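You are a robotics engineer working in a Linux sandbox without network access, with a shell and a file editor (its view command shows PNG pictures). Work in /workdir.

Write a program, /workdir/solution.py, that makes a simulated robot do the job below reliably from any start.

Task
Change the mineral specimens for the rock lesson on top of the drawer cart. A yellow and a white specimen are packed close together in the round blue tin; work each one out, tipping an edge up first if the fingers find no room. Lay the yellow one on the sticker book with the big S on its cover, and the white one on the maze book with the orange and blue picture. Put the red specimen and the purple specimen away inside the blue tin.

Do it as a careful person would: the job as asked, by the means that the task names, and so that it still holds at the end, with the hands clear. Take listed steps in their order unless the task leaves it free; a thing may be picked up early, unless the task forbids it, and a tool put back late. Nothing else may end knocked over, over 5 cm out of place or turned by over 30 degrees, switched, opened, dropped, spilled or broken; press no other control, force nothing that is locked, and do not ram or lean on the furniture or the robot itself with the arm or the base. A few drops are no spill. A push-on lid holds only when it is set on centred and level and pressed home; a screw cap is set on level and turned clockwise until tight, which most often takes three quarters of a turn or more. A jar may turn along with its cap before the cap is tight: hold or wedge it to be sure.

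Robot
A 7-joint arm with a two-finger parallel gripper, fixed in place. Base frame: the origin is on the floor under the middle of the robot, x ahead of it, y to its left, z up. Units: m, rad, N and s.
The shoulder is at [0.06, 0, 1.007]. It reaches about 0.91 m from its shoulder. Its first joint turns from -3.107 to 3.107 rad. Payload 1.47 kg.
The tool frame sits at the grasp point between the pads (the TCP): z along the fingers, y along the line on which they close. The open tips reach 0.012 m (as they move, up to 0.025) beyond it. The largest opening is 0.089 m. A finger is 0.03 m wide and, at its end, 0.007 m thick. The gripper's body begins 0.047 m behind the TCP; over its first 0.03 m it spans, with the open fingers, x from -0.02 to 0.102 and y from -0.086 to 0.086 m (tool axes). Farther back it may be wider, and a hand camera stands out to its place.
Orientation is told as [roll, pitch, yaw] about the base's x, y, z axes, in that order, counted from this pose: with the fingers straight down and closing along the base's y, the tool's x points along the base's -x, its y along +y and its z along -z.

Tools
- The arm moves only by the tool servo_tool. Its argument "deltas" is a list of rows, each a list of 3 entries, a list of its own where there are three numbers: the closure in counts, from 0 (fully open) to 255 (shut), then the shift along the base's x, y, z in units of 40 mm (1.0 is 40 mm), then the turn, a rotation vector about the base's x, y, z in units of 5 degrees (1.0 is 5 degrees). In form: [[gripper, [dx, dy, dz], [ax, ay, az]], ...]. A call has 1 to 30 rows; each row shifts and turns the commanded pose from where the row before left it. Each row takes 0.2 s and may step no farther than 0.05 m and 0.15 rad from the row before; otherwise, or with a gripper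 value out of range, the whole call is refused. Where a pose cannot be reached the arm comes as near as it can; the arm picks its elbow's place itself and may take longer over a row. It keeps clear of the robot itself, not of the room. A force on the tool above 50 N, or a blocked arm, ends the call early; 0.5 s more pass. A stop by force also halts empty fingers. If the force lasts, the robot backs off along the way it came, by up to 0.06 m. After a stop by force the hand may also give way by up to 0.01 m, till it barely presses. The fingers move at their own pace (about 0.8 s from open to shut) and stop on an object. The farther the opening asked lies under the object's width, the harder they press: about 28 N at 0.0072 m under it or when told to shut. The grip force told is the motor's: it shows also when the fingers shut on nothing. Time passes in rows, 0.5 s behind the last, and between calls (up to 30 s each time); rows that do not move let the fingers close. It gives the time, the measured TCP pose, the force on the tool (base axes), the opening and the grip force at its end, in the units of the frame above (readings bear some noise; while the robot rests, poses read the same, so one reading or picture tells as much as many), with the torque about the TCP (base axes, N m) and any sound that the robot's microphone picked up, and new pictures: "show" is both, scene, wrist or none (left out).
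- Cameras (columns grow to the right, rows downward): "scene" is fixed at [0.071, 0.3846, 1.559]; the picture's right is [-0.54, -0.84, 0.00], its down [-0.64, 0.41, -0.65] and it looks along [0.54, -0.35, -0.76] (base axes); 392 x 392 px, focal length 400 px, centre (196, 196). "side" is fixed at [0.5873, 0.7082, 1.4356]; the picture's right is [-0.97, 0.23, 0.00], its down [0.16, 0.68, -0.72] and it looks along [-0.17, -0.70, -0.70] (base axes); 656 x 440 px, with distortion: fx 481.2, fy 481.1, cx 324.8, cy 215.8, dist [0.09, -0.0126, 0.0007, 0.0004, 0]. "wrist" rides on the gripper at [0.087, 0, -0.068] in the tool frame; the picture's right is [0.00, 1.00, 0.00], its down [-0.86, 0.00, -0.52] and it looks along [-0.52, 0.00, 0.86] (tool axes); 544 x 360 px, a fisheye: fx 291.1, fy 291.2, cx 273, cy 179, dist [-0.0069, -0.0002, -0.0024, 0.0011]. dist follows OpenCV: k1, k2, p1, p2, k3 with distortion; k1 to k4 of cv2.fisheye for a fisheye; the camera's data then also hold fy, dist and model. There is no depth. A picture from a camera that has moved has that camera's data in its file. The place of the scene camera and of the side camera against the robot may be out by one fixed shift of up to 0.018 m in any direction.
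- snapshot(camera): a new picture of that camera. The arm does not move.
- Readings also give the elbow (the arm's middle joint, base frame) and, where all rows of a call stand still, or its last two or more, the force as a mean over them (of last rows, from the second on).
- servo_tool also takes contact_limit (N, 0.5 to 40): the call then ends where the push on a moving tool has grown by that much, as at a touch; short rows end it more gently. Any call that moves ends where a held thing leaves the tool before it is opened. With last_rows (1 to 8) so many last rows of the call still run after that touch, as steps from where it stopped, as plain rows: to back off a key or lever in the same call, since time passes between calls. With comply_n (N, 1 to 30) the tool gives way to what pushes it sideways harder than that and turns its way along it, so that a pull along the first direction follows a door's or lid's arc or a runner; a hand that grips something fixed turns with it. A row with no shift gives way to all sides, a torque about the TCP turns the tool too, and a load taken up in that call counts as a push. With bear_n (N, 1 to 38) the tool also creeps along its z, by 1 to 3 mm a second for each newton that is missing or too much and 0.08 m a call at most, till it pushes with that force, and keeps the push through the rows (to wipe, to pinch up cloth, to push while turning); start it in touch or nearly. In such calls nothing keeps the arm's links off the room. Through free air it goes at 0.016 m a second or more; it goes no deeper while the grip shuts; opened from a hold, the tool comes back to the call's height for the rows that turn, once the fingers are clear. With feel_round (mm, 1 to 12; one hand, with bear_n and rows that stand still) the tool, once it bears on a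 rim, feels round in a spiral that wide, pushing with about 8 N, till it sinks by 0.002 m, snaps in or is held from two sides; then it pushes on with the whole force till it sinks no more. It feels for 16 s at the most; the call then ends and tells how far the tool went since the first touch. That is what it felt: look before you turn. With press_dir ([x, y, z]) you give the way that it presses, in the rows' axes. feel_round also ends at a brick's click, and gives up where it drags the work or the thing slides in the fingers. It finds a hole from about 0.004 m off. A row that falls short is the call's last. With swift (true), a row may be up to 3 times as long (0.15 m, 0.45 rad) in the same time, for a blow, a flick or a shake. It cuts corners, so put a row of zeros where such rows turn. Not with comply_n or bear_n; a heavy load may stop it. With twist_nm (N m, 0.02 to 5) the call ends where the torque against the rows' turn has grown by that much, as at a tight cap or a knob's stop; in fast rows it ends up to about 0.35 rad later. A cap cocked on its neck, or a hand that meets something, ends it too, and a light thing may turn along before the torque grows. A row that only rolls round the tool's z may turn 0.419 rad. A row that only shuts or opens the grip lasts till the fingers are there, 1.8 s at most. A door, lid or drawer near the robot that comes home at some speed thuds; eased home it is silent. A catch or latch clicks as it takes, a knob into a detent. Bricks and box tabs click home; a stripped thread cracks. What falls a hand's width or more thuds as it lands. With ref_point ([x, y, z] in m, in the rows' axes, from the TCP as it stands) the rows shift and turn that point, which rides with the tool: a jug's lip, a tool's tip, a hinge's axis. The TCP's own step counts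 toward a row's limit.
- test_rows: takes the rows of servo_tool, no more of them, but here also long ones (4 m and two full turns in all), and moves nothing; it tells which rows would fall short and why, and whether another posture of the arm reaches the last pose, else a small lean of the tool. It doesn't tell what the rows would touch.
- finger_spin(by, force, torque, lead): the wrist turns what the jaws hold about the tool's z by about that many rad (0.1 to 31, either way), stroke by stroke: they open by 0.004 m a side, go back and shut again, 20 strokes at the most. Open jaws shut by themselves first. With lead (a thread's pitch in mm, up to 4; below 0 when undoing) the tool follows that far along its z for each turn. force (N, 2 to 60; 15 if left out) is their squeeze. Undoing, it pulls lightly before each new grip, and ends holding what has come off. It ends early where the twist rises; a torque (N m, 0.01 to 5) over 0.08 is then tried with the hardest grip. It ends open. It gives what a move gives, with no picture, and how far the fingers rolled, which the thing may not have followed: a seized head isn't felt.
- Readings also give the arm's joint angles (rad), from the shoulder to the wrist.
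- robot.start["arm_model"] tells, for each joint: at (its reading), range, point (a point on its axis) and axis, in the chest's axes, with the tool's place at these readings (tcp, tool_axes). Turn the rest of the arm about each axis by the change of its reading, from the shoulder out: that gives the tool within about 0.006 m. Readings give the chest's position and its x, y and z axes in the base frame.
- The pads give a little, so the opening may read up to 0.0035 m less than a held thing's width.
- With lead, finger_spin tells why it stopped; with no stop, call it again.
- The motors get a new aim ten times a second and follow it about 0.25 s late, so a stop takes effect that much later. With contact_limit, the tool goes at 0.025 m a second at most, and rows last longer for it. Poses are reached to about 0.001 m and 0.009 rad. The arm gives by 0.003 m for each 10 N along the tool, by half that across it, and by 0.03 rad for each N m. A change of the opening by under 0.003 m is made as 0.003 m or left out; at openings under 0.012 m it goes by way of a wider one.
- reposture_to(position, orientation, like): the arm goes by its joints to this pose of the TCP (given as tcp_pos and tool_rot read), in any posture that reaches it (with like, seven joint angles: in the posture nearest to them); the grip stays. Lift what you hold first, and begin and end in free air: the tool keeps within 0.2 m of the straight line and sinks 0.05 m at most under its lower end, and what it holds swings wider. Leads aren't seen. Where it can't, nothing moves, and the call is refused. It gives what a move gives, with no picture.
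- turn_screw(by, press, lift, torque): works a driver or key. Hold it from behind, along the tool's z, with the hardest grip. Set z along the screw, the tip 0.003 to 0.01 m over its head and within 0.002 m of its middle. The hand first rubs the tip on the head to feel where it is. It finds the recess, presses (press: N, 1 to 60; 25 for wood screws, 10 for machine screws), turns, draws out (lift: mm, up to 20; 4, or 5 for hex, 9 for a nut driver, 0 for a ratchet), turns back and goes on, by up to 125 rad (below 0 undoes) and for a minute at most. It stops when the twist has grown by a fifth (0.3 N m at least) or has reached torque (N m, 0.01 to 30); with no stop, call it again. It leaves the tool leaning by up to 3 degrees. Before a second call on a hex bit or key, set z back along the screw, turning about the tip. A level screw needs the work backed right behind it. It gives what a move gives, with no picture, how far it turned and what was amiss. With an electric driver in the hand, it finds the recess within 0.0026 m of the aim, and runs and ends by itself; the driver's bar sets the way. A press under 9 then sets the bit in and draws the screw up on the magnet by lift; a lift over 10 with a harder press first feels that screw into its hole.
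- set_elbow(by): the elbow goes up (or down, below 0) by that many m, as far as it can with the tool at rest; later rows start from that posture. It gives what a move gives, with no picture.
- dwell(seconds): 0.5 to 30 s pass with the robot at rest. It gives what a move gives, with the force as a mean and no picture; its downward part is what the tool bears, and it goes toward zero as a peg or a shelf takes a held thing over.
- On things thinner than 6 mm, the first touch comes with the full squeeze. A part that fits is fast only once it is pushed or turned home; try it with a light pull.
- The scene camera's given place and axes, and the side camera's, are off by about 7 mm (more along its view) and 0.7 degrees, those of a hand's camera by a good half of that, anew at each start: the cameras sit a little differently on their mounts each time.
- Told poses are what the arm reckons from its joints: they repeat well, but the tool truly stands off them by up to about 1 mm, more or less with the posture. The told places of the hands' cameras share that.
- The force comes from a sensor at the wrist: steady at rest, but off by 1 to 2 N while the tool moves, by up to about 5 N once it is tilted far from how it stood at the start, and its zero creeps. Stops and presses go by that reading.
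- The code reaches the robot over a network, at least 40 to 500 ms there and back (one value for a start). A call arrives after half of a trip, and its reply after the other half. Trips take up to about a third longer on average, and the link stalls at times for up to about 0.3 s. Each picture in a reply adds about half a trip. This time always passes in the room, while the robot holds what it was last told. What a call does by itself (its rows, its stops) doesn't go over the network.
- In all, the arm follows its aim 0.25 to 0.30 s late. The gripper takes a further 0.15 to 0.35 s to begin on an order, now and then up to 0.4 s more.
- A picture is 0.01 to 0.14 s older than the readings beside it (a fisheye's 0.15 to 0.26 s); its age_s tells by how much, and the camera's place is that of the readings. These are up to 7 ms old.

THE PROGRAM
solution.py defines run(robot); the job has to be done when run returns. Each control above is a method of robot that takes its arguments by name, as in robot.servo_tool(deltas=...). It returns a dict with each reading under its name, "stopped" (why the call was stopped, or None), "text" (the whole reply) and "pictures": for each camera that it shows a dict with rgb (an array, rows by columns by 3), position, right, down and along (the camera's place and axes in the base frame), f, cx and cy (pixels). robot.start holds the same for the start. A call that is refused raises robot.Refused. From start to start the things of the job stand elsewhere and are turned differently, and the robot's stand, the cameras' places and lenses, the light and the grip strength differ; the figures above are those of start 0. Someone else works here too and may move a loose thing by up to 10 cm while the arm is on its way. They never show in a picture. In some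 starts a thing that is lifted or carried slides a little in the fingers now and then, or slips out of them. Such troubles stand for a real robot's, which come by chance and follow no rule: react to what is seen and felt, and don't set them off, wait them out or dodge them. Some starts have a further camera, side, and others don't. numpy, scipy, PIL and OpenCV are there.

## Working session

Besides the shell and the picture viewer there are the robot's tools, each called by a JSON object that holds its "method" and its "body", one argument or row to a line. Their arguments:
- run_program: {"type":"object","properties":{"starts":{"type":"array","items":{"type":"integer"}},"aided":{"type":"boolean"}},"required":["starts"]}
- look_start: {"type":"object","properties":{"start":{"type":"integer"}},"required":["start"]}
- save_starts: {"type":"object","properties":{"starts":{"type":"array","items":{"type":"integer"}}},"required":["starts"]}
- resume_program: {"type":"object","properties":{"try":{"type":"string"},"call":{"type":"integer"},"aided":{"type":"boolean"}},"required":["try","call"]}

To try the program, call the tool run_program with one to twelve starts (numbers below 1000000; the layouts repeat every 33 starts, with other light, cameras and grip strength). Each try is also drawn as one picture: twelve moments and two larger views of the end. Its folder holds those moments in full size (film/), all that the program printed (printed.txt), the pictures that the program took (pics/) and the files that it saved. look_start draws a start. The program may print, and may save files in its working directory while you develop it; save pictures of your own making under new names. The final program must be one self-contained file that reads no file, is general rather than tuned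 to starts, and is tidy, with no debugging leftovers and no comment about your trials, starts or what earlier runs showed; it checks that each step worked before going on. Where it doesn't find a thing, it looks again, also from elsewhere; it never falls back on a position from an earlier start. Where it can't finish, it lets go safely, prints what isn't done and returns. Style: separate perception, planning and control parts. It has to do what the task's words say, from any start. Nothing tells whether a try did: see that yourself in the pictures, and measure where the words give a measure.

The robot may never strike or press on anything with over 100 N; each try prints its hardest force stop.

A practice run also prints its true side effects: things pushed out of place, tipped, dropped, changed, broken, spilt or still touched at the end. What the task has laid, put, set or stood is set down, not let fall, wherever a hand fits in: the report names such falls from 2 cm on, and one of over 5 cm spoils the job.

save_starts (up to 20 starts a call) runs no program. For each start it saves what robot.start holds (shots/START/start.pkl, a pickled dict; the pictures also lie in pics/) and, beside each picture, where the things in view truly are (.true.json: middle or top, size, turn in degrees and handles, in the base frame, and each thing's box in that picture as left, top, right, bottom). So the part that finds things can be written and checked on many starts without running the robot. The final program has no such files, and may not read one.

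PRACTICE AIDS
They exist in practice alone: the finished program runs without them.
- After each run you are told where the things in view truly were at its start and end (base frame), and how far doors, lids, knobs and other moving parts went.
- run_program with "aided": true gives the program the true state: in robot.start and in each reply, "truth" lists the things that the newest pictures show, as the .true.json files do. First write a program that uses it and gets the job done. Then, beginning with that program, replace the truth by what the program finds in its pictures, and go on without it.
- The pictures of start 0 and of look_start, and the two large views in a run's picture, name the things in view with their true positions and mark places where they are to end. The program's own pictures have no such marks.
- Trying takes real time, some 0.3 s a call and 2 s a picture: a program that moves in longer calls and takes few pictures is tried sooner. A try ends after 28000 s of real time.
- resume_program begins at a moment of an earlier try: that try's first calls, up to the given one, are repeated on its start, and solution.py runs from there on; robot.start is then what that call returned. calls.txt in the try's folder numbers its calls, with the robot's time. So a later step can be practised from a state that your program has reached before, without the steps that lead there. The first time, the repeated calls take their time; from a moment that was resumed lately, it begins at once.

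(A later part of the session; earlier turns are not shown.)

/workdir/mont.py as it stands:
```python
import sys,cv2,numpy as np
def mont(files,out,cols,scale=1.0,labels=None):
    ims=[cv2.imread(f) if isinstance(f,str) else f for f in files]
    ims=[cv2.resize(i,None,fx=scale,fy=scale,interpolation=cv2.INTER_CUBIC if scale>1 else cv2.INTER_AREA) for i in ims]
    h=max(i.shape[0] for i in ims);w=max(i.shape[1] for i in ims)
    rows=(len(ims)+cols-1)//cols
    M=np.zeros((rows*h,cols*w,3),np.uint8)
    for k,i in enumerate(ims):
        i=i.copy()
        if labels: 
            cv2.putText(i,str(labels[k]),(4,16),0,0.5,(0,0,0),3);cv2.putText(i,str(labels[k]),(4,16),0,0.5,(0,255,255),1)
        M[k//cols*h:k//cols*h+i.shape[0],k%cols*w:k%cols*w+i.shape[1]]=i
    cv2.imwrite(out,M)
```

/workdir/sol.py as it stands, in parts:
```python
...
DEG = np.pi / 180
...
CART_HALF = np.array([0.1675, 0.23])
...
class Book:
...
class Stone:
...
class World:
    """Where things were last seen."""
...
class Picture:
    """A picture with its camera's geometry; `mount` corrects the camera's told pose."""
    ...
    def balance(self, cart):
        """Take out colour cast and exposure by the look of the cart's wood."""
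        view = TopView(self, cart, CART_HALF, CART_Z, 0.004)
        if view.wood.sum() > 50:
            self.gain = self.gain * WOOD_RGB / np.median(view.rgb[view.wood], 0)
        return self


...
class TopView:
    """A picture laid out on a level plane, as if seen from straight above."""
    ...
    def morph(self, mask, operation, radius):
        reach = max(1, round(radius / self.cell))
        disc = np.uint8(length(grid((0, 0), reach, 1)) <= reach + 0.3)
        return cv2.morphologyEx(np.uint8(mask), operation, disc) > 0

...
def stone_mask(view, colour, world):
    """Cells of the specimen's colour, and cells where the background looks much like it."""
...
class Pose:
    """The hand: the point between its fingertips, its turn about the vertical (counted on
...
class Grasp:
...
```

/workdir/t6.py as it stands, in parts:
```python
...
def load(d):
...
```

{"method": "run_program", "body": {
  "starts": [1,2,3,5,6,7,8,9,10,11,12,13],
  "aided": true
}}

```text
start 1: the program ran to its end; ended at 248 s after 150 calls; force stops 0; side effects: none; picture: runs/010_start1/film.png
truly, at the start (base frame, m): pyrite specimen middle [0.522, 0.134, 0.805], turned 180.0 degrees; sticker book middle [0.392, 0.275, 0.793], turned -175.0 degrees; quartz specimen middle [0.574, 0.135, 0.808], turned 180.0 degrees; puzzle book middle [0.377, -0.004, 0.792], turned -168.0 degrees; jasper specimen middle [0.599, 0.237, 0.801], turned -109.0 degrees; notions tin middle [0.55, 0.134, 0.81], turned 180.0 degrees; amethyst specimen middle [0.581, -0.039, 0.803], turned 18.0 degrees; pocket paint case middle [0.403, -0.275, 0.814], turned -90.0 degrees; pencil box middle [0.548, -0.29, 0.829], turned -90.0 degrees; copier power key middle [0.488, -0.468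, 0.901], slid to -0.0 (shut 0.0, open 0.003); copier copy key middle [0.393, -0.468, 0.901], slid to -0.0 (shut 0.0, open 0.003)
truly, at the end (base frame, m): pyrite specimen middle [0.388, 0.276, 0.807], turned 180.0 degrees; sticker book middle [0.392, 0.275, 0.793], turned -175.0 degrees; quartz specimen middle [0.379, -0.003, 0.809], turned 175.0 degrees; puzzle book middle [0.377, -0.004, 0.792], turned -168.0 degrees; jasper specimen middle [0.579, 0.122, 0.805], turned -62.0 degrees; notions tin middle [0.55, 0.134, 0.81], turned 180.0 degrees; amethyst specimen middle [0.533, 0.134, 0.807], turned 15.0 degrees
truly, parts that move: copier power key slides from 0 (shut) to 3 (open) mm: -0 at the start, -0 to -0 on the way, -0 at the end; copier copy key slides from 0 (shut) to 3 (open) mm: -0 at the start, -0 to -0 on the way, -0 at the end; cart crayon drawer slides from 0 (shut) to 230 (open) mm: 0 at the start, 0 to 0 on the way, 0 at the end; cart pencil drawer slides from 0 (shut) to 230 (open) mm: 0 at the start, 0 to 0 on the way, 0 at the end; cart marker drawer slides from 0 (shut) to 230 (open) mm: 0 at the start, 0 to 0 on the way, 0 at the end; cart letter drawer slides from 0 (shut) to 230 (open) mm: 0 at the start, 0 to 0 on the way, 0 at the end
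Setback: the red specimen has been moved.
All four specimens are in their places.

start 2: the program ran to its end; ended at 459 s after 306 calls; force stops 0; side effects: none; picture: runs/010_start2/film.png
truly, at the start (base frame, m): pyrite specimen middle [0.601, 0.171, 0.805], turned 180.0 degrees; sticker book middle [0.465, 0.331, 0.793], turned -172.0 degrees; quartz specimen middle [0.653, 0.172, 0.808], turned -180.0 degrees; puzzle book middle [0.484, 0.105, 0.792], turned -96.0 degrees; jasper specimen middle [0.675, 0.33, 0.801], turned -105.0 degrees; notions tin middle [0.629, 0.17, 0.81], turned 180.0 degrees; amethyst specimen middle [0.486, -0.007, 0.803], turned -9.0 degrees
truly, at the end (base frame, m): pyrite specimen middle [0.462, 0.332, 0.807], turned 180.0 degrees; sticker book middle [0.465, 0.331, 0.793], turned -172.0 degrees; quartz specimen middle [0.487, 0.106, 0.809], turned -180.0 degrees; puzzle book middle [0.484, 0.105, 0.792], turned -96.0 degrees; jasper specimen middle [0.601, 0.168, 0.805], turned -12.0 degrees; notions tin middle [0.63, 0.17, 0.81], turned -180.0 degrees; amethyst specimen middle [0.649, 0.19, 0.807], turned -9.0 degrees
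truly, parts that move: cart crayon drawer slides from 0 (shut) to 230 (open) mm: 0 at the start, 0 to 0 on the way, 0 at the end; cart pencil drawer slides from 0 (shut) to 230 (open) mm: 0 at the start, 0 to 0 on the way, 0 at the end; cart marker drawer slides from 0 (shut) to 230 (open) mm: 0 at the start, 0 to 0 on the way, 0 at the end; cart letter drawer slides from 0 (shut) to 230 (open) mm: 0 at the start, 0 to 0 on the way, 0 at the end; copier copy key slides from 0 (shut) to 3 (open) mm: -0 at the start, -0 to -0 on the way, -0 at the end; copier power key slides from 0 (shut) to 3 (open) mm: -0 at the start, -0 to -0 on the way, -0 at the end
Setback: no room for the red specimen at the tin.
Setback: the red specimen has been moved.
All four specimens are in their places.

start 3: the program ran to its end; ended at 284 s after 182 calls; force stops 0; side effects: none; picture: runs/010_start3/film.png
truly, at the start (base frame, m): pyrite specimen middle [0.573, 0.215, 0.805], turned 180.0 degrees; sticker book middle [0.399, 0.318, 0.793], turned -1.0 degrees; quartz specimen middle [0.624, 0.216, 0.808], turned 180.0 degrees; puzzle book middle [0.452, 0.081, 0.792], turned 14.0 degrees; jasper specimen middle [0.663, 0.319, 0.801], turned 96.0 degrees; notions tin middle [0.6, 0.215, 0.81], turned 180.0 degrees; amethyst specimen middle [0.53, -0.037, 0.803], turned -138.0 degrees; pocket paint case middle [0.453, -0.275, 0.814], turned -90.0 degrees; pencil box middle [0.598, -0.29, 0.829], turned -90.0 degrees; cart crayon drawer middle [0.508, 0.165, 0.704], slid to 0.0 (shut 0.0, open 0.23)
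truly, at the end (base frame, m): pyrite specimen middle [0.396, 0.32, 0.807], turned 180.0 degrees; sticker book middle [0.399, 0.318, 0.793], turned -1.0 degrees; quartz specimen middle [0.629, 0.214, 0.808], turned 178.0 degrees; puzzle book middle [0.452, 0.081, 0.792], turned 14.0 degrees; jasper specimen middle [0.589, 0.187, 0.803], turned -136.0 degrees; notions tin middle [0.602, 0.212, 0.81], turned 180.0 degrees; amethyst specimen middle [0.595, 0.238, 0.807], turned -142.0 degrees
truly, parts that move: cart crayon drawer slides from 0 (shut) to 230 (open) mm: 0 at the start, 0 to 0 on the way, 0 at the end; cart pencil drawer slides from 0 (shut) to 230 (open) mm: 0 at the start, 0 to 0 on the way, 0 at the end; cart marker drawer slides from 0 (shut) to 230 (open) mm: 0 at the start, 0 to 0 on the way, 0 at the end; cart letter drawer slides from 0 (shut) to 230 (open) mm: 0 at the start, 0 to 0 on the way, 0 at the end; copier copy key slides from 0 (shut) to 3 (open) mm: -0 at the start, -0 to -0 on the way, -0 at the end
Setback: the red specimen slipped out of the fingers.
All four specimens are in their places.

start 5: the program ran to its end; ended at 546 s after 356 calls; force stops 0; side effects: none; picture: runs/010_start5/film.png
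truly, at the start (base frame, m): pyrite specimen middle [0.572, 0.117, 0.805], turned 180.0 degrees; sticker book middle [0.422, 0.243, 0.793], turned 88.0 degrees; quartz specimen middle [0.624, 0.118, 0.808], turned 180.0 degrees; puzzle book middle [0.421, 0.077, 0.792], turned 90.0 degrees; jasper specimen middle [0.454, 0.347, 0.801], turned -133.0 degrees; notions tin middle [0.6, 0.117, 0.81], turned 180.0 degrees; amethyst specimen middle [0.635, 0.007, 0.803], turned 29.0 degrees; cart crayon drawer middle [0.508, 0.165, 0.704], slid to 0.0 (shut 0.0, open 0.23)
truly, at the end (base frame, m): pyrite specimen middle [0.418, 0.243, 0.807], turned 180.0 degrees; sticker book middle [0.422, 0.243, 0.793], turned 88.0 degrees; quartz specimen middle [0.629, 0.112, 0.809], turned 163.0 degrees; puzzle book middle [0.421, 0.077, 0.792], turned 90.0 degrees; jasper specimen middle [0.581, 0.116, 0.805], turned -168.0 degrees; notions tin middle [0.602, 0.118, 0.81], turned 179.0 degrees; amethyst specimen middle [0.628, 0.14, 0.808], turned -1.0 degrees
truly, parts that move: cart crayon drawer slides from 0 (shut) to 230 (open) mm: 0 at the start, 0 to 0 on the way, 0 at the end; cart pencil drawer slides from 0 (shut) to 230 (open) mm: 0 at the start, 0 to 0 on the way, 0 at the end; cart marker drawer slides from 0 (shut) to 230 (open) mm: 0 at the start, 0 to 0 on the way, 0 at the end; cart letter drawer slides from 0 (shut) to 230 (open) mm: 0 at the start, 0 to 0 on the way, 0 at the end; copier power key slides from 0 (shut) to 3 (open) mm: -0 at the start, -0 to -0 on the way, -0 at the end; copier copy key slides from 0 (shut) to 3 (open) mm: -0 at the start, -0 to -0 on the way, -0 at the end
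Setback: no room for the red specimen at the tin.
Setback: the red specimen has been moved.
Setback: no room for the red specimen at the tin.
Setback: the purple specimen slipped out of the fingers.
All four specimens are in their places.

start 6: the program ran to its end; ended at 215 s after 128 calls; force stops 0; side effects: none; picture: runs/010_start6/film.png
truly, at the start (base frame, m): pyrite specimen middle [0.573, 0.271, 0.805], turned 180.0 degrees; sticker book middle [0.412, 0.365, 0.793], turned 12.0 degrees; quartz specimen middle [0.624, 0.272, 0.808], turned 180.0 degrees; puzzle book middle [0.454, 0.108, 0.792], turned -169.0 degrees; jasper specimen middle [0.65, 0.412, 0.801], turned -6.0 degrees; notions tin middle [0.6, 0.271, 0.81], turned 180.0 degrees; amethyst specimen middle [0.616, 0.074, 0.803], turned 53.0 degrees; pocket paint case middle [0.453, -0.225, 0.814], turned -90.0 degrees; pencil box middle [0.598, -0.24, 0.829], turned -90.0 degrees; copier copy key middle [0.443, -0.418, 0.901], slid to -0.0 (shut 0.0, open 0.003); copier power key middle [0.538, -0.418, 0.901], slid to -0.0 (shut 0.0, open 0.003)
truly, at the end (base frame, m): pyrite specimen middle [0.41, 0.367, 0.807], turned 180.0 degrees; sticker book middle [0.412, 0.365, 0.793], turned 12.0 degrees; quartz specimen middle [0.457, 0.109, 0.809], turned 180.0 degrees; puzzle book middle [0.454, 0.108, 0.792], turned -169.0 degrees; jasper specimen middle [0.626, 0.269, 0.805], turned -17.0 degrees; notions tin middle [0.6, 0.272, 0.81], turned 180.0 degrees; amethyst specimen middle [0.586, 0.291, 0.807], turned -119.0 degrees
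truly, parts that move: copier copy key slides from 0 (shut) to 3 (open) mm: -0 at the start, -0 to -0 on the way, -0 at the end; copier power key slides from 0 (shut) to 3 (open) mm: -0 at the start, -0 to -0 on the way, -0 at the end; cart crayon drawer slides from 0 (shut) to 230 (open) mm: 0 at the start, 0 to 0 on the way, 0 at the end; cart pencil drawer slides from 0 (shut) to 230 (open) mm: 0 at the start, 0 to 0 on the way, 0 at the end; cart marker drawer slides from 0 (shut) to 230 (open) mm: 0 at the start, 0 to 0 on the way, 0 at the end; cart letter drawer slides from 0 (shut) to 230 (open) mm: 0 at the start, 0 to 0 on the way, 0 at the end
All four specimens are in their places.

start 7: the program ran to its end; ended at 2131 s after 1572 calls; force stops 0; side effects: notions tin was pushed out of place; picture: runs/010_start7/film.png
truly, at the start (base frame, m): pyrite specimen middle [0.622, 0.124, 0.805], turned 180.0 degrees; sticker book middle [0.504, 0.307, 0.793], turned -172.0 degrees; quartz specimen middle [0.674, 0.125, 0.808], turned 180.0 degrees; puzzle book middle [0.471, 0.009, 0.792], turned -115.0 degrees; jasper specimen middle [0.694, 0.283, 0.801], turned -161.0 degrees; notions tin middle [0.65, 0.124, 0.81], turned 180.0 degrees; amethyst specimen middle [0.539, 0.173, 0.803], turned 125.0 degrees; cart crayon drawer middle [0.558, 0.165, 0.704], slid to 0.0 (shut 0.0, open 0.23)
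truly, at the end (base frame, m): pyrite specimen middle [0.501, 0.309, 0.807], turned -180.0 degrees; sticker book middle [0.504, 0.307, 0.793], turned -172.0 degrees; quartz specimen middle [0.728, 0.172, 0.809], turned -149.0 degrees; puzzle book middle [0.471, 0.009, 0.792], turned -115.0 degrees; jasper specimen middle [0.658, 0.285, 0.801], turned -169.0 degrees; notions tin middle [0.703, 0.162, 0.81], turned -167.0 degrees; amethyst specimen middle [0.534, 0.175, 0.803], turned 118.0 degrees
truly, parts that move: cart crayon drawer slides from 0 (shut) to 230 (open) mm: 0 at the start, 0 to 0 on the way, 0 at the end; cart pencil drawer slides from 0 (shut) to 230 (open) mm: 0 at the start, 0 to 0 on the way, 0 at the end; copier power key slides from 0 (shut) to 3 (open) mm: -0 at the start, -0 to -0 on the way, -0 at the end; cart marker drawer slides from 0 (shut) to 230 (open) mm: 0 at the start, 0 to 0 on the way, 0 at the end; cart letter drawer slides from 0 (shut) to 230 (open) mm: 0 at the start, 0 to 0 on the way, 0 at the end
Setback: no room for the red specimen at the tin.
Setback: no room for the red specimen at the tin.
Setback: no room for the red specimen at the tin.
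Setback: no room for the purple specimen at the tin.
Setback: no room for the purple specimen at the tin.
Setback: no room for the purple specimen at the tin.
Setback: no room for the red specimen at the tin.
Setback: no room for the red specimen at the tin.
Setback: no room for the red specimen at the tin.
Setback: no room for the purple specimen at the tin.
Setback: no room for the purple specimen at the tin.
Setback: no room for the purple specimen at the tin.
Setback: no room for the red specimen at the tin.
Setback: no room for the purple specimen at the tin.
Not done: the red specimen is not at the tin.
Not done: the purple specimen is not at the tin.

start 8: the program ran to its end; ended at 327 s after 196 calls; force stops 0; side effects: none; picture: runs/010_start8/film.png
truly, at the start (base frame, m): pyrite specimen middle [0.573, 0.227, 0.805], turned 180.0 degrees; sticker book middle [0.455, 0.347, 0.793], turned -82.0 degrees; quartz specimen middle [0.624, 0.228, 0.808], turned 180.0 degrees; puzzle book middle [0.403, 0.077, 0.792], turned 5.0 degrees; jasper specimen middle [0.667, 0.358, 0.801], turned 17.0 degrees; notions tin middle [0.6, 0.227, 0.81], turned 180.0 degrees; amethyst specimen middle [0.484, 0.248, 0.803], turned -177.0 degrees; pocket paint case middle [0.453, -0.275, 0.814], turned -90.0 degrees; pencil box middle [0.598, -0.29, 0.829], turned -90.0 degrees; copier copy key middle [0.443, -0.468, 0.901], slid to -0.0 (shut 0.0, open 0.003); cart crayon drawer middle [0.508, 0.165, 0.704], slid to 0.0 (shut 0.0, open 0.23)
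truly, at the end (base frame, m): pyrite specimen middle [0.452, 0.348, 0.807], turned 180.0 degrees; sticker book middle [0.455, 0.347, 0.793], turned -82.0 degrees; quartz specimen middle [0.405, 0.079, 0.809], turned 180.0 degrees; puzzle book middle [0.403, 0.077, 0.792], turned 5.0 degrees; jasper specimen middle [0.625, 0.23, 0.805], turned 36.0 degrees; notions tin middle [0.6, 0.226, 0.81], turned 180.0 degrees; amethyst specimen middle [0.573, 0.226, 0.807], turned -177.0 degrees
truly, parts that move: copier copy key slides from 0 (shut) to 3 (open) mm: -0 at the start, -0 to -0 on the way, -0 at the end; cart crayon drawer slides from 0 (shut) to 230 (open) mm: 0 at the start, 0 to 0 on the way, 0 at the end; cart pencil drawer slides from 0 (shut) to 230 (open) mm: 0 at the start, 0 to 0 on the way, 0 at the end; cart marker drawer slides from 0 (shut) to 230 (open) mm: 0 at the start, 0 to 0 on the way, 0 at the end; cart letter drawer slides from 0 (shut) to 230 (open) mm: 0 at the start, 0 to 0 on the way, 0 at the end
Setback: the grip on the yellow specimen is not firm.
Setback: the grip on the red specimen is not firm.
Setback: the fingers missed the red specimen.
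All four specimens are in their places.

start 9: the program ran to its end; ended at 219 s after 127 calls; force stops 0; side effects: none; picture: runs/010_start9/film.png
truly, at the start (base frame, m): pyrite specimen middle [0.622, 0.161, 0.805], turned 180.0 degrees; sticker book middle [0.505, 0.281, 0.793], turned -82.0 degrees; quartz specimen middle [0.674, 0.162, 0.808], turned 180.0 degrees; puzzle book middle [0.451, -0.029, 0.792], turned -173.0 degrees; jasper specimen middle [0.671, 0.281, 0.801], turned 10.0 degrees; notions tin middle [0.65, 0.161, 0.81], turned 180.0 degrees; amethyst specimen middle [0.621, -0.073, 0.803], turned 54.0 degrees
truly, at the end (base frame, m): pyrite specimen middle [0.501, 0.282, 0.807], turned 180.0 degrees; sticker book middle [0.505, 0.281, 0.793], turned -82.0 degrees; quartz specimen middle [0.452, -0.027, 0.809], turned 168.0 degrees; puzzle book middle [0.451, -0.029, 0.792], turned -173.0 degrees; jasper specimen middle [0.678, 0.169, 0.805], turned -4.0 degrees; notions tin middle [0.651, 0.167, 0.81], turned 180.0 degrees; amethyst specimen middle [0.632, 0.189, 0.807], turned 72.0 degrees
truly, parts that move: cart crayon drawer slides from 0 (shut) to 230 (open) mm: 0 at the start, 0 to 0 on the way, 0 at the end; cart pencil drawer slides from 0 (shut) to 230 (open) mm: 0 at the start, 0 to 0 on the way, 0 at the end; cart marker drawer slides from 0 (shut) to 230 (open) mm: 0 at the start, 0 to 0 on the way, 0 at the end; copier copy key slides from 0 (shut) to 3 (open) mm: -0 at the start, -0 to -0 on the way, -0 at the end; copier power key slides from 0 (shut) to 3 (open) mm: -0 at the start, -0 to -0 on the way, -0 at the end; cart letter drawer slides from 0 (shut) to 230 (open) mm: 0 at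 the start, 0 to 0 on the way, 0 at the end
All four specimens are in their places.

start 10: the program ran to its end; ended at 215 s after 127 calls; force stops 0; side effects: none; picture: runs/010_start10/film.png
truly, at the start (base frame, m): pyrite specimen middle [0.573, 0.168, 0.805], turned 180.0 degrees; sticker book middle [0.455, 0.288, 0.793], turned -82.0 degrees; quartz specimen middle [0.624, 0.169, 0.808], turned 180.0 degrees; puzzle book middle [0.426, 0.11, 0.792], turned 112.0 degrees; jasper specimen middle [0.625, 0.309, 0.801], turned 138.0 degrees; notions tin middle [0.6, 0.168, 0.81], turned 180.0 degrees; amethyst specimen middle [0.431, -0.078, 0.803], turned -146.0 degrees; cart crayon drawer middle [0.508, 0.115, 0.704], slid to 0.0 (shut 0.0, open 0.23)
truly, at the end (base frame, m): pyrite specimen middle [0.451, 0.288, 0.807], turned 180.0 degrees; sticker book middle [0.455, 0.288, 0.793], turned -82.0 degrees; quartz specimen middle [0.43, 0.113, 0.809], turned -176.0 degrees; puzzle book middle [0.426, 0.11, 0.792], turned 112.0 degrees; jasper specimen middle [0.629, 0.163, 0.805], turned 149.0 degrees; notions tin middle [0.6, 0.168, 0.81], turned 180.0 degrees; amethyst specimen middle [0.587, 0.189, 0.807], turned -126.0 degrees
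truly, parts that move: cart crayon drawer slides from 0 (shut) to 230 (open) mm: 0 at the start, 0 to 0 on the way, 0 at the end; cart pencil drawer slides from 0 (shut) to 230 (open) mm: 0 at the start, 0 to 0 on the way, 0 at the end; cart marker drawer slides from 0 (shut) to 230 (open) mm: 0 at the start, 0 to 0 on the way, 0 at the end; cart letter drawer slides from 0 (shut) to 230 (open) mm: 0 at the start, 0 to 0 on the way, 0 at the end
All four specimens are in their places.

start 11: the program ran to its end; ended at 265 s after 148 calls; force stops 0; side effects: none; picture: runs/010_start11/film.png
truly, at the start (base frame, m): pyrite specimen middle [0.668, 0.12, 0.805], turned 180.0 degrees; sticker book middle [0.536, 0.153, 0.793], turned -78.0 degrees; quartz specimen middle [0.72, 0.121, 0.808], turned 180.0 degrees; puzzle book middle [0.523, -0.006, 0.792], turned -176.0 degrees; jasper specimen middle [0.673, 0.265, 0.801], turned -82.0 degrees; notions tin middle [0.696, 0.12, 0.81], turned 180.0 degrees; amethyst specimen middle [0.635, -0.058, 0.803], turned -167.0 degrees
truly, at the end (base frame, m): pyrite specimen middle [0.534, 0.153, 0.807], turned 180.0 degrees; sticker book middle [0.536, 0.153, 0.793], turned -78.0 degrees; quartz specimen middle [0.523, -0.004, 0.809], turned 176.0 degrees; puzzle book middle [0.523, -0.006, 0.792], turned -176.0 degrees; jasper specimen middle [0.721, 0.115, 0.805], turned -27.0 degrees; notions tin middle [0.696, 0.12, 0.81], turned 180.0 degrees; amethyst specimen middle [0.673, 0.122, 0.807], turned -71.0 degrees
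truly, parts that move: cart crayon drawer slides from 0 (shut) to 230 (open) mm: 0 at the start, 0 to 0 on the way, 0 at the end; cart pencil drawer slides from 0 (shut) to 230 (open) mm: 0 at the start, 0 to 0 on the way, 0 at the end; cart marker drawer slides from 0 (shut) to 230 (open) mm: 0 at the start, 0 to 0 on the way, 0 at the end; copier copy key slides from 0 (shut) to 3 (open) mm: -0 at the start, -0 to -0 on the way, -0 at the end; copier power key slides from 0 (shut) to 3 (open) mm: -0 at the start, -0 to -0 on the way, -0 at the end; cart letter drawer slides from 0 (shut) to 230 (open) mm: 0 at the start, 0 to 0 on the way, 0 at the end
Setback: the red specimen has been moved.
All four specimens are in their places.

start 12: the program ran to its end; ended at 210 s after 128 calls; force stops 0; side effects: none; picture: runs/010_start12/film.png
truly, at the start (base frame, m): pyrite specimen middle [0.543, 0.171, 0.805], turned 180.0 degrees; sticker book middle [0.414, 0.321, 0.793], turned 163.0 degrees; quartz specimen middle [0.595, 0.172, 0.808], turned -180.0 degrees; puzzle book middle [0.426, 0.105, 0.792], turned -96.0 degrees; jasper specimen middle [0.665, 0.331, 0.801], turned 76.0 degrees; notions tin middle [0.571, 0.17, 0.81], turned 180.0 degrees; amethyst specimen middle [0.646, -0.029, 0.803], turned 136.0 degrees; pocket paint case middle [0.453, -0.275, 0.814], turned -90.0 degrees; copier copy key middle [0.443, -0.468, 0.901], slid to -0.0 (shut 0.0, open 0.003); pencil box middle [0.598, -0.29, 0.829], turned -90.0 degrees; copier power key middle [0.538, -0.468, 0.901], slid to -0.0 (shut 0.0, open 0.003)
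truly, at the end (base frame, m): pyrite specimen middle [0.41, 0.323, 0.807], turned -180.0 degrees; sticker book middle [0.414, 0.321, 0.793], turned 163.0 degrees; quartz specimen middle [0.43, 0.107, 0.809], turned -179.0 degrees; puzzle book middle [0.426, 0.105, 0.792], turned -96.0 degrees; jasper specimen middle [0.594, 0.176, 0.805], turned 84.0 degrees; notions tin middle [0.571, 0.17, 0.81], turned -180.0 degrees; amethyst specimen middle [0.554, 0.154, 0.807], turned -20.0 degrees
truly, parts that move: copier copy key slides from 0 (shut) to 3 (open) mm: -0 at the start, -0 to -0 on the way, -0 at the end; copier power key slides from 0 (shut) to 3 (open) mm: -0 at the start, -0 to -0 on the way, -0 at the end; cart crayon drawer slides from 0 (shut) to 230 (open) mm: 0 at the start, 0 to 0 on the way, 0 at the end; cart pencil drawer slides from 0 (shut) to 230 (open) mm: 0 at the start, 0 to 0 on the way, 0 at the end; cart marker drawer slides from 0 (shut) to 230 (open) mm: 0 at the start, 0 to 0 on the way, 0 at the end; cart letter drawer slides from 0 (shut) to 230 (open) mm: 0 at the start, 0 to 0 on the way, 0 at the end
All four specimens are in their places.

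start 13: the program ran to its end; ended at 191 s after 127 calls; force stops 0; side effects: none; picture: runs/010_start13/film.png
truly, at the start (base frame, m): pyrite specimen middle [0.522, 0.119, 0.805], turned 180.0 degrees; sticker book middle [0.371, 0.318, 0.793], turned -169.0 degrees; quartz specimen middle [0.574, 0.12, 0.808], turned 180.0 degrees; puzzle book middle [0.39, 0.039, 0.792], turned -15.0 degrees; jasper specimen middle [0.426, 0.159, 0.801], turned 4.0 degrees; notions tin middle [0.55, 0.119, 0.81], turned 180.0 degrees; amethyst specimen middle [0.609, 0.014, 0.803], turned 97.0 degrees
truly, at the end (base frame, m): pyrite specimen middle [0.368, 0.32, 0.807], turned -180.0 degrees; sticker book middle [0.371, 0.318, 0.793], turned -169.0 degrees; quartz specimen middle [0.393, 0.042, 0.809], turned 176.0 degrees; puzzle book middle [0.39, 0.039, 0.792], turned -15.0 degrees; jasper specimen middle [0.577, 0.126, 0.805], turned 19.0 degrees; notions tin middle [0.55, 0.119, 0.81], turned 180.0 degrees; amethyst specimen middle [0.526, 0.125, 0.807], turned 112.0 degrees
truly, parts that move: cart crayon drawer slides from 0 (shut) to 230 (open) mm: 0 at the start, 0 to 0 on the way, 0 at the end; cart pencil drawer slides from 0 (shut) to 230 (open) mm: 0 at the start, 0 to 0 on the way, 0 at the end; cart marker drawer slides from 0 (shut) to 230 (open) mm: 0 at the start, 0 to 0 on the way, 0 at the end; copier copy key slides from 0 (shut) to 3 (open) mm: -0 at the start, -0 to -0 on the way, -0 at the end; cart letter drawer slides from 0 (shut) to 230 (open) mm: 0 at the start, 0 to 0 on the way, 0 at the end
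All four specimens are in their places.
```

```bash
cd /workdir && python rep.py 010
```

```text
start1 | y -10/0 w32 c0.7 | w 5/4 w35 c0.8 | r 15/12 w47 c3.3 still_there! | r -35/12 w41 c1.9 | p 0/6 w40 c1.1
start2 | y -10/0 w32 c0.7 | r -65/12 w39 c1.6 stop@67 z0.8507 stop@70 z0.8505 stop@73 z0.8505 stop@76 z0.8504 stop@79 z0.8503 stop@93 z0.8505 stop@96 z0.8508 stop@99 z0.8509 stop@102 z0.8505 stop@105 z0.8503 stop@119 z0.8508 stop@122 z0.8508 stop@125 z0.8508 stop@128 z0.8505 stop@131 z0.8503 P:cart | r -80/2 w38 c0.6 still_there! | r -90/0 w38 c0.3 stop@194 z0.847 stop@197 z0.8469 stop@200 z0.8468 stop@203 z0.8468 stop@206 z0.8464 stop@220 z0.8473 stop@223 z0.847 stop@226 z0.8468 stop@229 z0.8469 stop@232 z0.8464 | w 5/0 w35 c0.3 | p -130/0 w36 c0.5
start3 | y -10/0 w32 c0.4 | r -30/18 w42 c3.8 stop@67 z0.8547 SLIP@90 qua from [0.624, 0.217, 0.808] to [0.625, 0.216, 0.808] SLIP@90 jas from [0.595, 0.145, 0.86] to [0.587, 0.19, 0.803] SLIP@90 not from [0.6, 0.215, 0.81] to [0.6, 0.212, 0.81] | p -80/0 w36 c0.3 stop@118 z0.8376 stop@121 z0.8393 stop@124 z0.8404 stop@127 z0.8414 stop@130 z0.8425 stop@144 z0.838 stop@147 z0.8384 stop@150 z0.8401 stop@153 z0.8407 stop@156 z0.8426 stop@170 z0.8363 stop@173 z0.8333
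start5 | y -10/0 w32 c0.8 | r 40/0 w39 c0.3 stop@67 z0.8435 stop@70 z0.8431 stop@73 z0.843 stop@76 z0.8424 stop@79 z0.842 stop@93 z0.8425 stop@96 z0.8422 stop@99 z0.8416 stop@102 z0.8413 stop@105 z0.8411 stop@119 z0.8416 stop@122 z0.8414 stop@125 z0.8408 stop@128 z0.8403 stop@131 z0.8398 P:cart | r 40/0 w39 c0.4 still_there! | r 45/0 w38 c0.2 stop@194 z0.8466 stop@197 z0.8466 stop@200 z0.8465 stop@203 z0.8464 stop@206 z0.8463 stop@220 z0.8447 stop@223 z0.8446 stop@226 z0.8446 stop@229 z0.8444 stop@232 z0.8444 stop@246 z0.8438 stop@249 z0.8441 stop@252 z0.8437 stop@255 z0.8432 stop@258 z0.8431 P:cart | p 0/8 w40 c1.3 stop@300 z0.846 stop@303 z0.8451 stop@306 z0.8451 stop@309 z0.8447 stop@312 z0.8437 SLIP@317 qua from [0.625, 0.117, 0.808] to [0.628, 0.113, 0.808] SLIP@317 not from [0.6, 0.117, 0.81] to [0.602, 0.118, 0.81] SLIP@317 ame from [0.449, 0.165, 1.169] to [0.628, 0.14, 0.808] | r 45/0 w38 c0.2
start6 | y -10/0 w32 c0.6 | w 5/6 w35 c0.7 | r 0/12 w39 c1.1 | p -70/6 w37 c0.8
start7 | y -10/0 w31 c0.8 | r 0/10 w39 c1.2 stop@67 z0.8483 stop@70 z0.8488 stop@73 z0.8495 stop@76 z0.8494 stop@79 z0.8494 stop@93 z0.8493 stop@96 z0.8491 stop@99 z0.849 stop@102 z0.8491 stop@105 z0.8491 stop@119 z0.8494 stop@122 z0.8492 stop@125 z0.849 stop@128 z0.8493 stop@131 z0.8491 P:cart | r 0/2 w39 c0.2 stop@173 z0.8462 stop@176 z0.8462 stop@179 z0.8462 stop@182 z0.8462 stop@185 z0.8462 stop@199 z0.8463 stop@202 z0.8468 stop@205 z0.8467 stop@208 z0.8466 stop@211 z0.8465 stop@225 z0.8462 stop@228 z0.8461 stop@231 z0.8466 stop@234 z0.846 stop@237 z0.8461 P:cart | r 5/2 w38 c0.2 stop@279 z0.8479 stop@282 z0.8478 stop@285 z0.8476 stop@288 z0.8476 stop@291 z0.8474 stop@305 z0.8478 stop@308 z0.8479 stop@311 z0.8478 stop@314 z0.8477 stop@317 z0.8477 stop@331 z0.8478 stop@334 z0.8478 stop@337 z0.8475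 stop@340 z0.8475 stop@343 z0.8475 P:cart | p 0/0 w36 c0.0 stop@385 z0.848 stop@388 z0.8477 stop@391 z0.8472 stop@394 z0.847 stop@397 z0.8467 stop@411 z0.8483 stop@414 z0.8481 stop@417 z0.8472 stop@420 z0.8465 stop@423 z0.8463 stop@437 z0.8482 stop@440 z0.8479 stop@443 z0.847 stop@446 z0.8463 stop@449 z0.8462 P:cart | p 0/0 w36 c0.0 stop@491 z0.8473 stop@494 z0.8465 stop@497 z0.8459 stop@500 z0.8453 stop@503 z0.8449 stop@517 z0.8466 stop@520 z0.8462 stop@523 z0.8458 stop@526 z0.8452 stop@529 z0.8446 stop@543 z0.8469 stop@546 z0.8463 stop@549 z0.8456 stop@552 z0.8452 stop@555 z0.8444 P:cart | p 0/0 w36 c0.0 stop@597 z0.8467 stop@600 z0.8463 stop@603 z0.8459 stop@606 z0.845 stop@609 z0.844 stop@623 z0.8469 stop@626 z0.8465 stop@629 z0.8458 stop@632 z0.8454 stop@635 z0.8448 stop@649 z0.8466 stop@652 z0.846 stop@655 z0.8455 stop@658 z0.8448 stop@661 z0.8444 P:cart | r 5/2 w39 c0.2 stop@703 z0.8459 stop@706 z0.8455 stop@709 z0.845 stop@712 z0.8448 stop@715 z0.8442 stop@729 z0.8462 stop@732 z0.8455 stop@735 z0.845 stop@738 z0.8447 stop@741 z0.8442 stop@755 z0.846 stop@758 z0.845 stop@761 z0.8443 stop@764 z0.8439 stop@767 z0.8432 P:cart | r 0/2 w38 c0.2 stop@809 z0.8474 stop@812 z0.8469 stop@815 z0.8463 stop@818 z0.8457 stop@821 z0.8451 stop@835 z0.8471 stop@838 z0.8464 stop@841 z0.8459 stop@844 z0.8452 stop@847 z0.8448 stop@861 z0.847 stop@864 z0.8465 stop@867 z0.8461 stop@870 z0.8454 stop@873 z0.845 P:cart | r 10/2 w39 c0.2 stop@915 z0.8461 stop@918 z0.8456 stop@921 z0.845 stop@924 z0.8446 stop@927 z0.8436 stop@941 z0.8463 stop@944 z0.8458 stop@947 z0.8451 stop@950 z0.8444 stop@953 z0.8437 stop@967 z0.8463 stop@970 z0.8458 stop@973 z0.8451 stop@976 z0.8444 stop@979 z0.8439 P:cart | p 0/0 w36 c0.0 stop@1021 z0.8462 stop@1024 z0.8454 stop@1027 z0.8448 stop@1030 z0.8434 stop@1033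 z0.8427 stop@1050 z0.846 stop@1053 z0.8447 stop@1056 z0.8441 stop@1059 z0.8428 stop@1062 z0.8416 stop@1079 z0.8457 stop@1082 z0.844 stop@1085 z0.8432 stop@1088 z0.8414 stop@1091 z0.8407 P:cart | p 0/0 w37 c0.0 stop@1136 z0.8465 stop@1139 z0.8453 stop@1142 z0.8444 stop@1145 z0.843 stop@1148 z0.8398 stop@1165 z0.8456 stop@1168 z0.8463 stop@1171 z0.845 stop@1174 z0.8441 stop@1177 z0.8433 stop@1194 z0.8464 stop@1197 z0.8459 stop@1200 z0.8445 stop@1203 z0.8437 stop@1206 z0.843 P:cart | p 0/0 w36 c0.0 stop@1251 z0.8452 stop@1254 z0.8453 stop@1257 z0.8432 stop@1260 z0.8429 stop@1263 z0.8421 stop@1280 z0.8457 stop@1283 z0.8451 stop@1286 z0.8438 stop@1289 z0.8432 stop@1292 z0.8425 stop@1309 z0.8464 stop@1312 z0.8451 stop@1315 z0.8441 stop@1318 z0.8437 stop@1321 z0.8428 P:cart | r 5/2 w38 c0.2 stop@1366 z0.8474 stop@1369 z0.8466 stop@1372 z0.8457 stop@1375 z0.845 stop@1378 z0.8443 stop@1395 z0.847 stop@1398 z0.8464 stop@1401 z0.846 stop@1404 z0.8451 stop@1407 z0.844 stop@1424 z0.8472 stop@1427 z0.8466 stop@1430 z0.8457 stop@1433 z0.8452 stop@1436 z0.8438 P:cart | p 0/0 w36 c0.0 stop@1481 z0.846 stop@1484 z0.8449 stop@1487 z0.8446 stop@1490 z0.8434 stop@1493 z0.8427 stop@1510 z0.8463 stop@1513 z0.8449 stop@1516 z0.8443 stop@1519 z0.8431 stop@1522 z0.8424 stop@1539 z0.8456 stop@1542 z0.8449 stop@1545 z0.8434 stop@1548 z0.8429 stop@1551 z0.8417 P:cart
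start8 | y -10/0 w32 c0.5 stop@34 z0.8268 | y -10/0 w32 c3.7 | w 5/6 w35 c0.7 | r 10/16 w38 c1.9 SLIP@107 jas from [0.668, 0.359, 0.801] to [0.669, 0.357, 0.801] | r 30/18 w40 c3.8 | r -10/20 w42 c4.3 | p -5/0 w38 c0.4
start9 | y -10/0 w32 c0.7 | w 5/6 w34 c0.7 | r 15/4 w39 c0.4 | p -65/0 w37 c0.2
start10 | y -10/0 w31 c0.7 | w 10/4 w34 c0.7 | r -25/6 w39 c0.7 | p -85/0 w36 c0.3
start11 | y -10/6 w32 c1.5 | w 5/16 w35 c2.4 | r -40/6 w39 c0.9 still_there! | r -80/0 w37 c0.3 | p -105/0 w36 c0.4
start12 | y -10/0 w32 c0.6 | w 10/0 w33 c0.2 | r 5/16 w48 c4.0 | p 10/12 w38 c1.6
start13 | y -10/0 w31 c0.6 | w 10/6 w33 c0.6 | r 0/0 w39 c0.0 | p -25/16 w38 c2.0
```

```bash
cd /workdir && cat > dv.py <<'EOF'
from sol import *
import pickle,glob,re,time
from mont import mont
KN={'yellow':'pyrite','white':'quartz','red':'jasper','purple':'amethyst'}
class Run:
    def __init__(s,d):
        s.d=d; L=pickle.load(open(f'runs/{d}/log.pkl','rb')); s.L=L
        s.mount=[e[1] for e in L if e[0]=='fit_mount'][-1]
        s.snaps={e[1]:e for e in L if e[0]=='snap' and e[2].get('model')=='fisheye'}
        s.plans=[e for e in L if e[0].startswith('plan_')]
        s.cart=s.plans[0][1]['cart']
    def pic(s,n):
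        d=dict(s.snaps[n][2]); d['rgb']=cv2.imdecode(d['rgb'],1); return Picture(d,s.mount).balance(s.cart)
    def overviews(s): return [n for n,e in s.snaps.items() if e[2]['position'][2]>1.2]
    def true_world(s,n):
        T=s.snaps[n][3]
        return World(s.cart,np.array(T['notions'][0][:2]),{b:Book(b,np.array(T[k][0][:2]),T[k][1]*DEG) for b,k in(('maze book','puzzle'),('sticker book','sticker'))}),{c:np.array(T[k][0][:2]) for c,k in KN.items()}
    def world(s,i):
        w=s.plans[i][1]; return World(w['cart'],w['tin'],{n:Book(n,*b) for n,b in w['books'].items()},{n:Stone(*v) for n,v in w['stones'].items()})
def bgr(v): return cv2.cvtColor(np.uint8(np.clip(v.rgb,0,1)*255),cv2.COLOR_RGB2BGR)
def fmt(v):
    if isinstance(v,Pose): return 'Pose(%s yaw %.0f lean %.0f)'%(np.round(v.tip,4),v.yaw/DEG,v.lean/DEG)
    if isinstance(v,Grasp): return 'Grasp(%s open %.4f w %.4f cost %.2f)'%(fmt(v.pose),v.opening,v.width,v.cost)
EOF
cat > t7.py <<'EOF'
from dv import *
ims=[]
for s in (2,3,5,7,8,11):
    r=Run(f'010_start{s}'); n=r.overviews()[1]; W,T=r.true_world(n); p=r.pic(n)
    v=TopView(p,r.cart,CART_HALF+.03,.806,.0015); m,a=stone_mask(v,'white',W); im=bgr(v); ims.append(im.copy()); im[m]=(0,255,0); im[v.morph(m,cv2.MORPH_OPEN,.006)]=(0,0,255); ims.append(im)
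mont(ims,'v/a.png',4)
EOF
python t7.py
```

```text
(no output)
```

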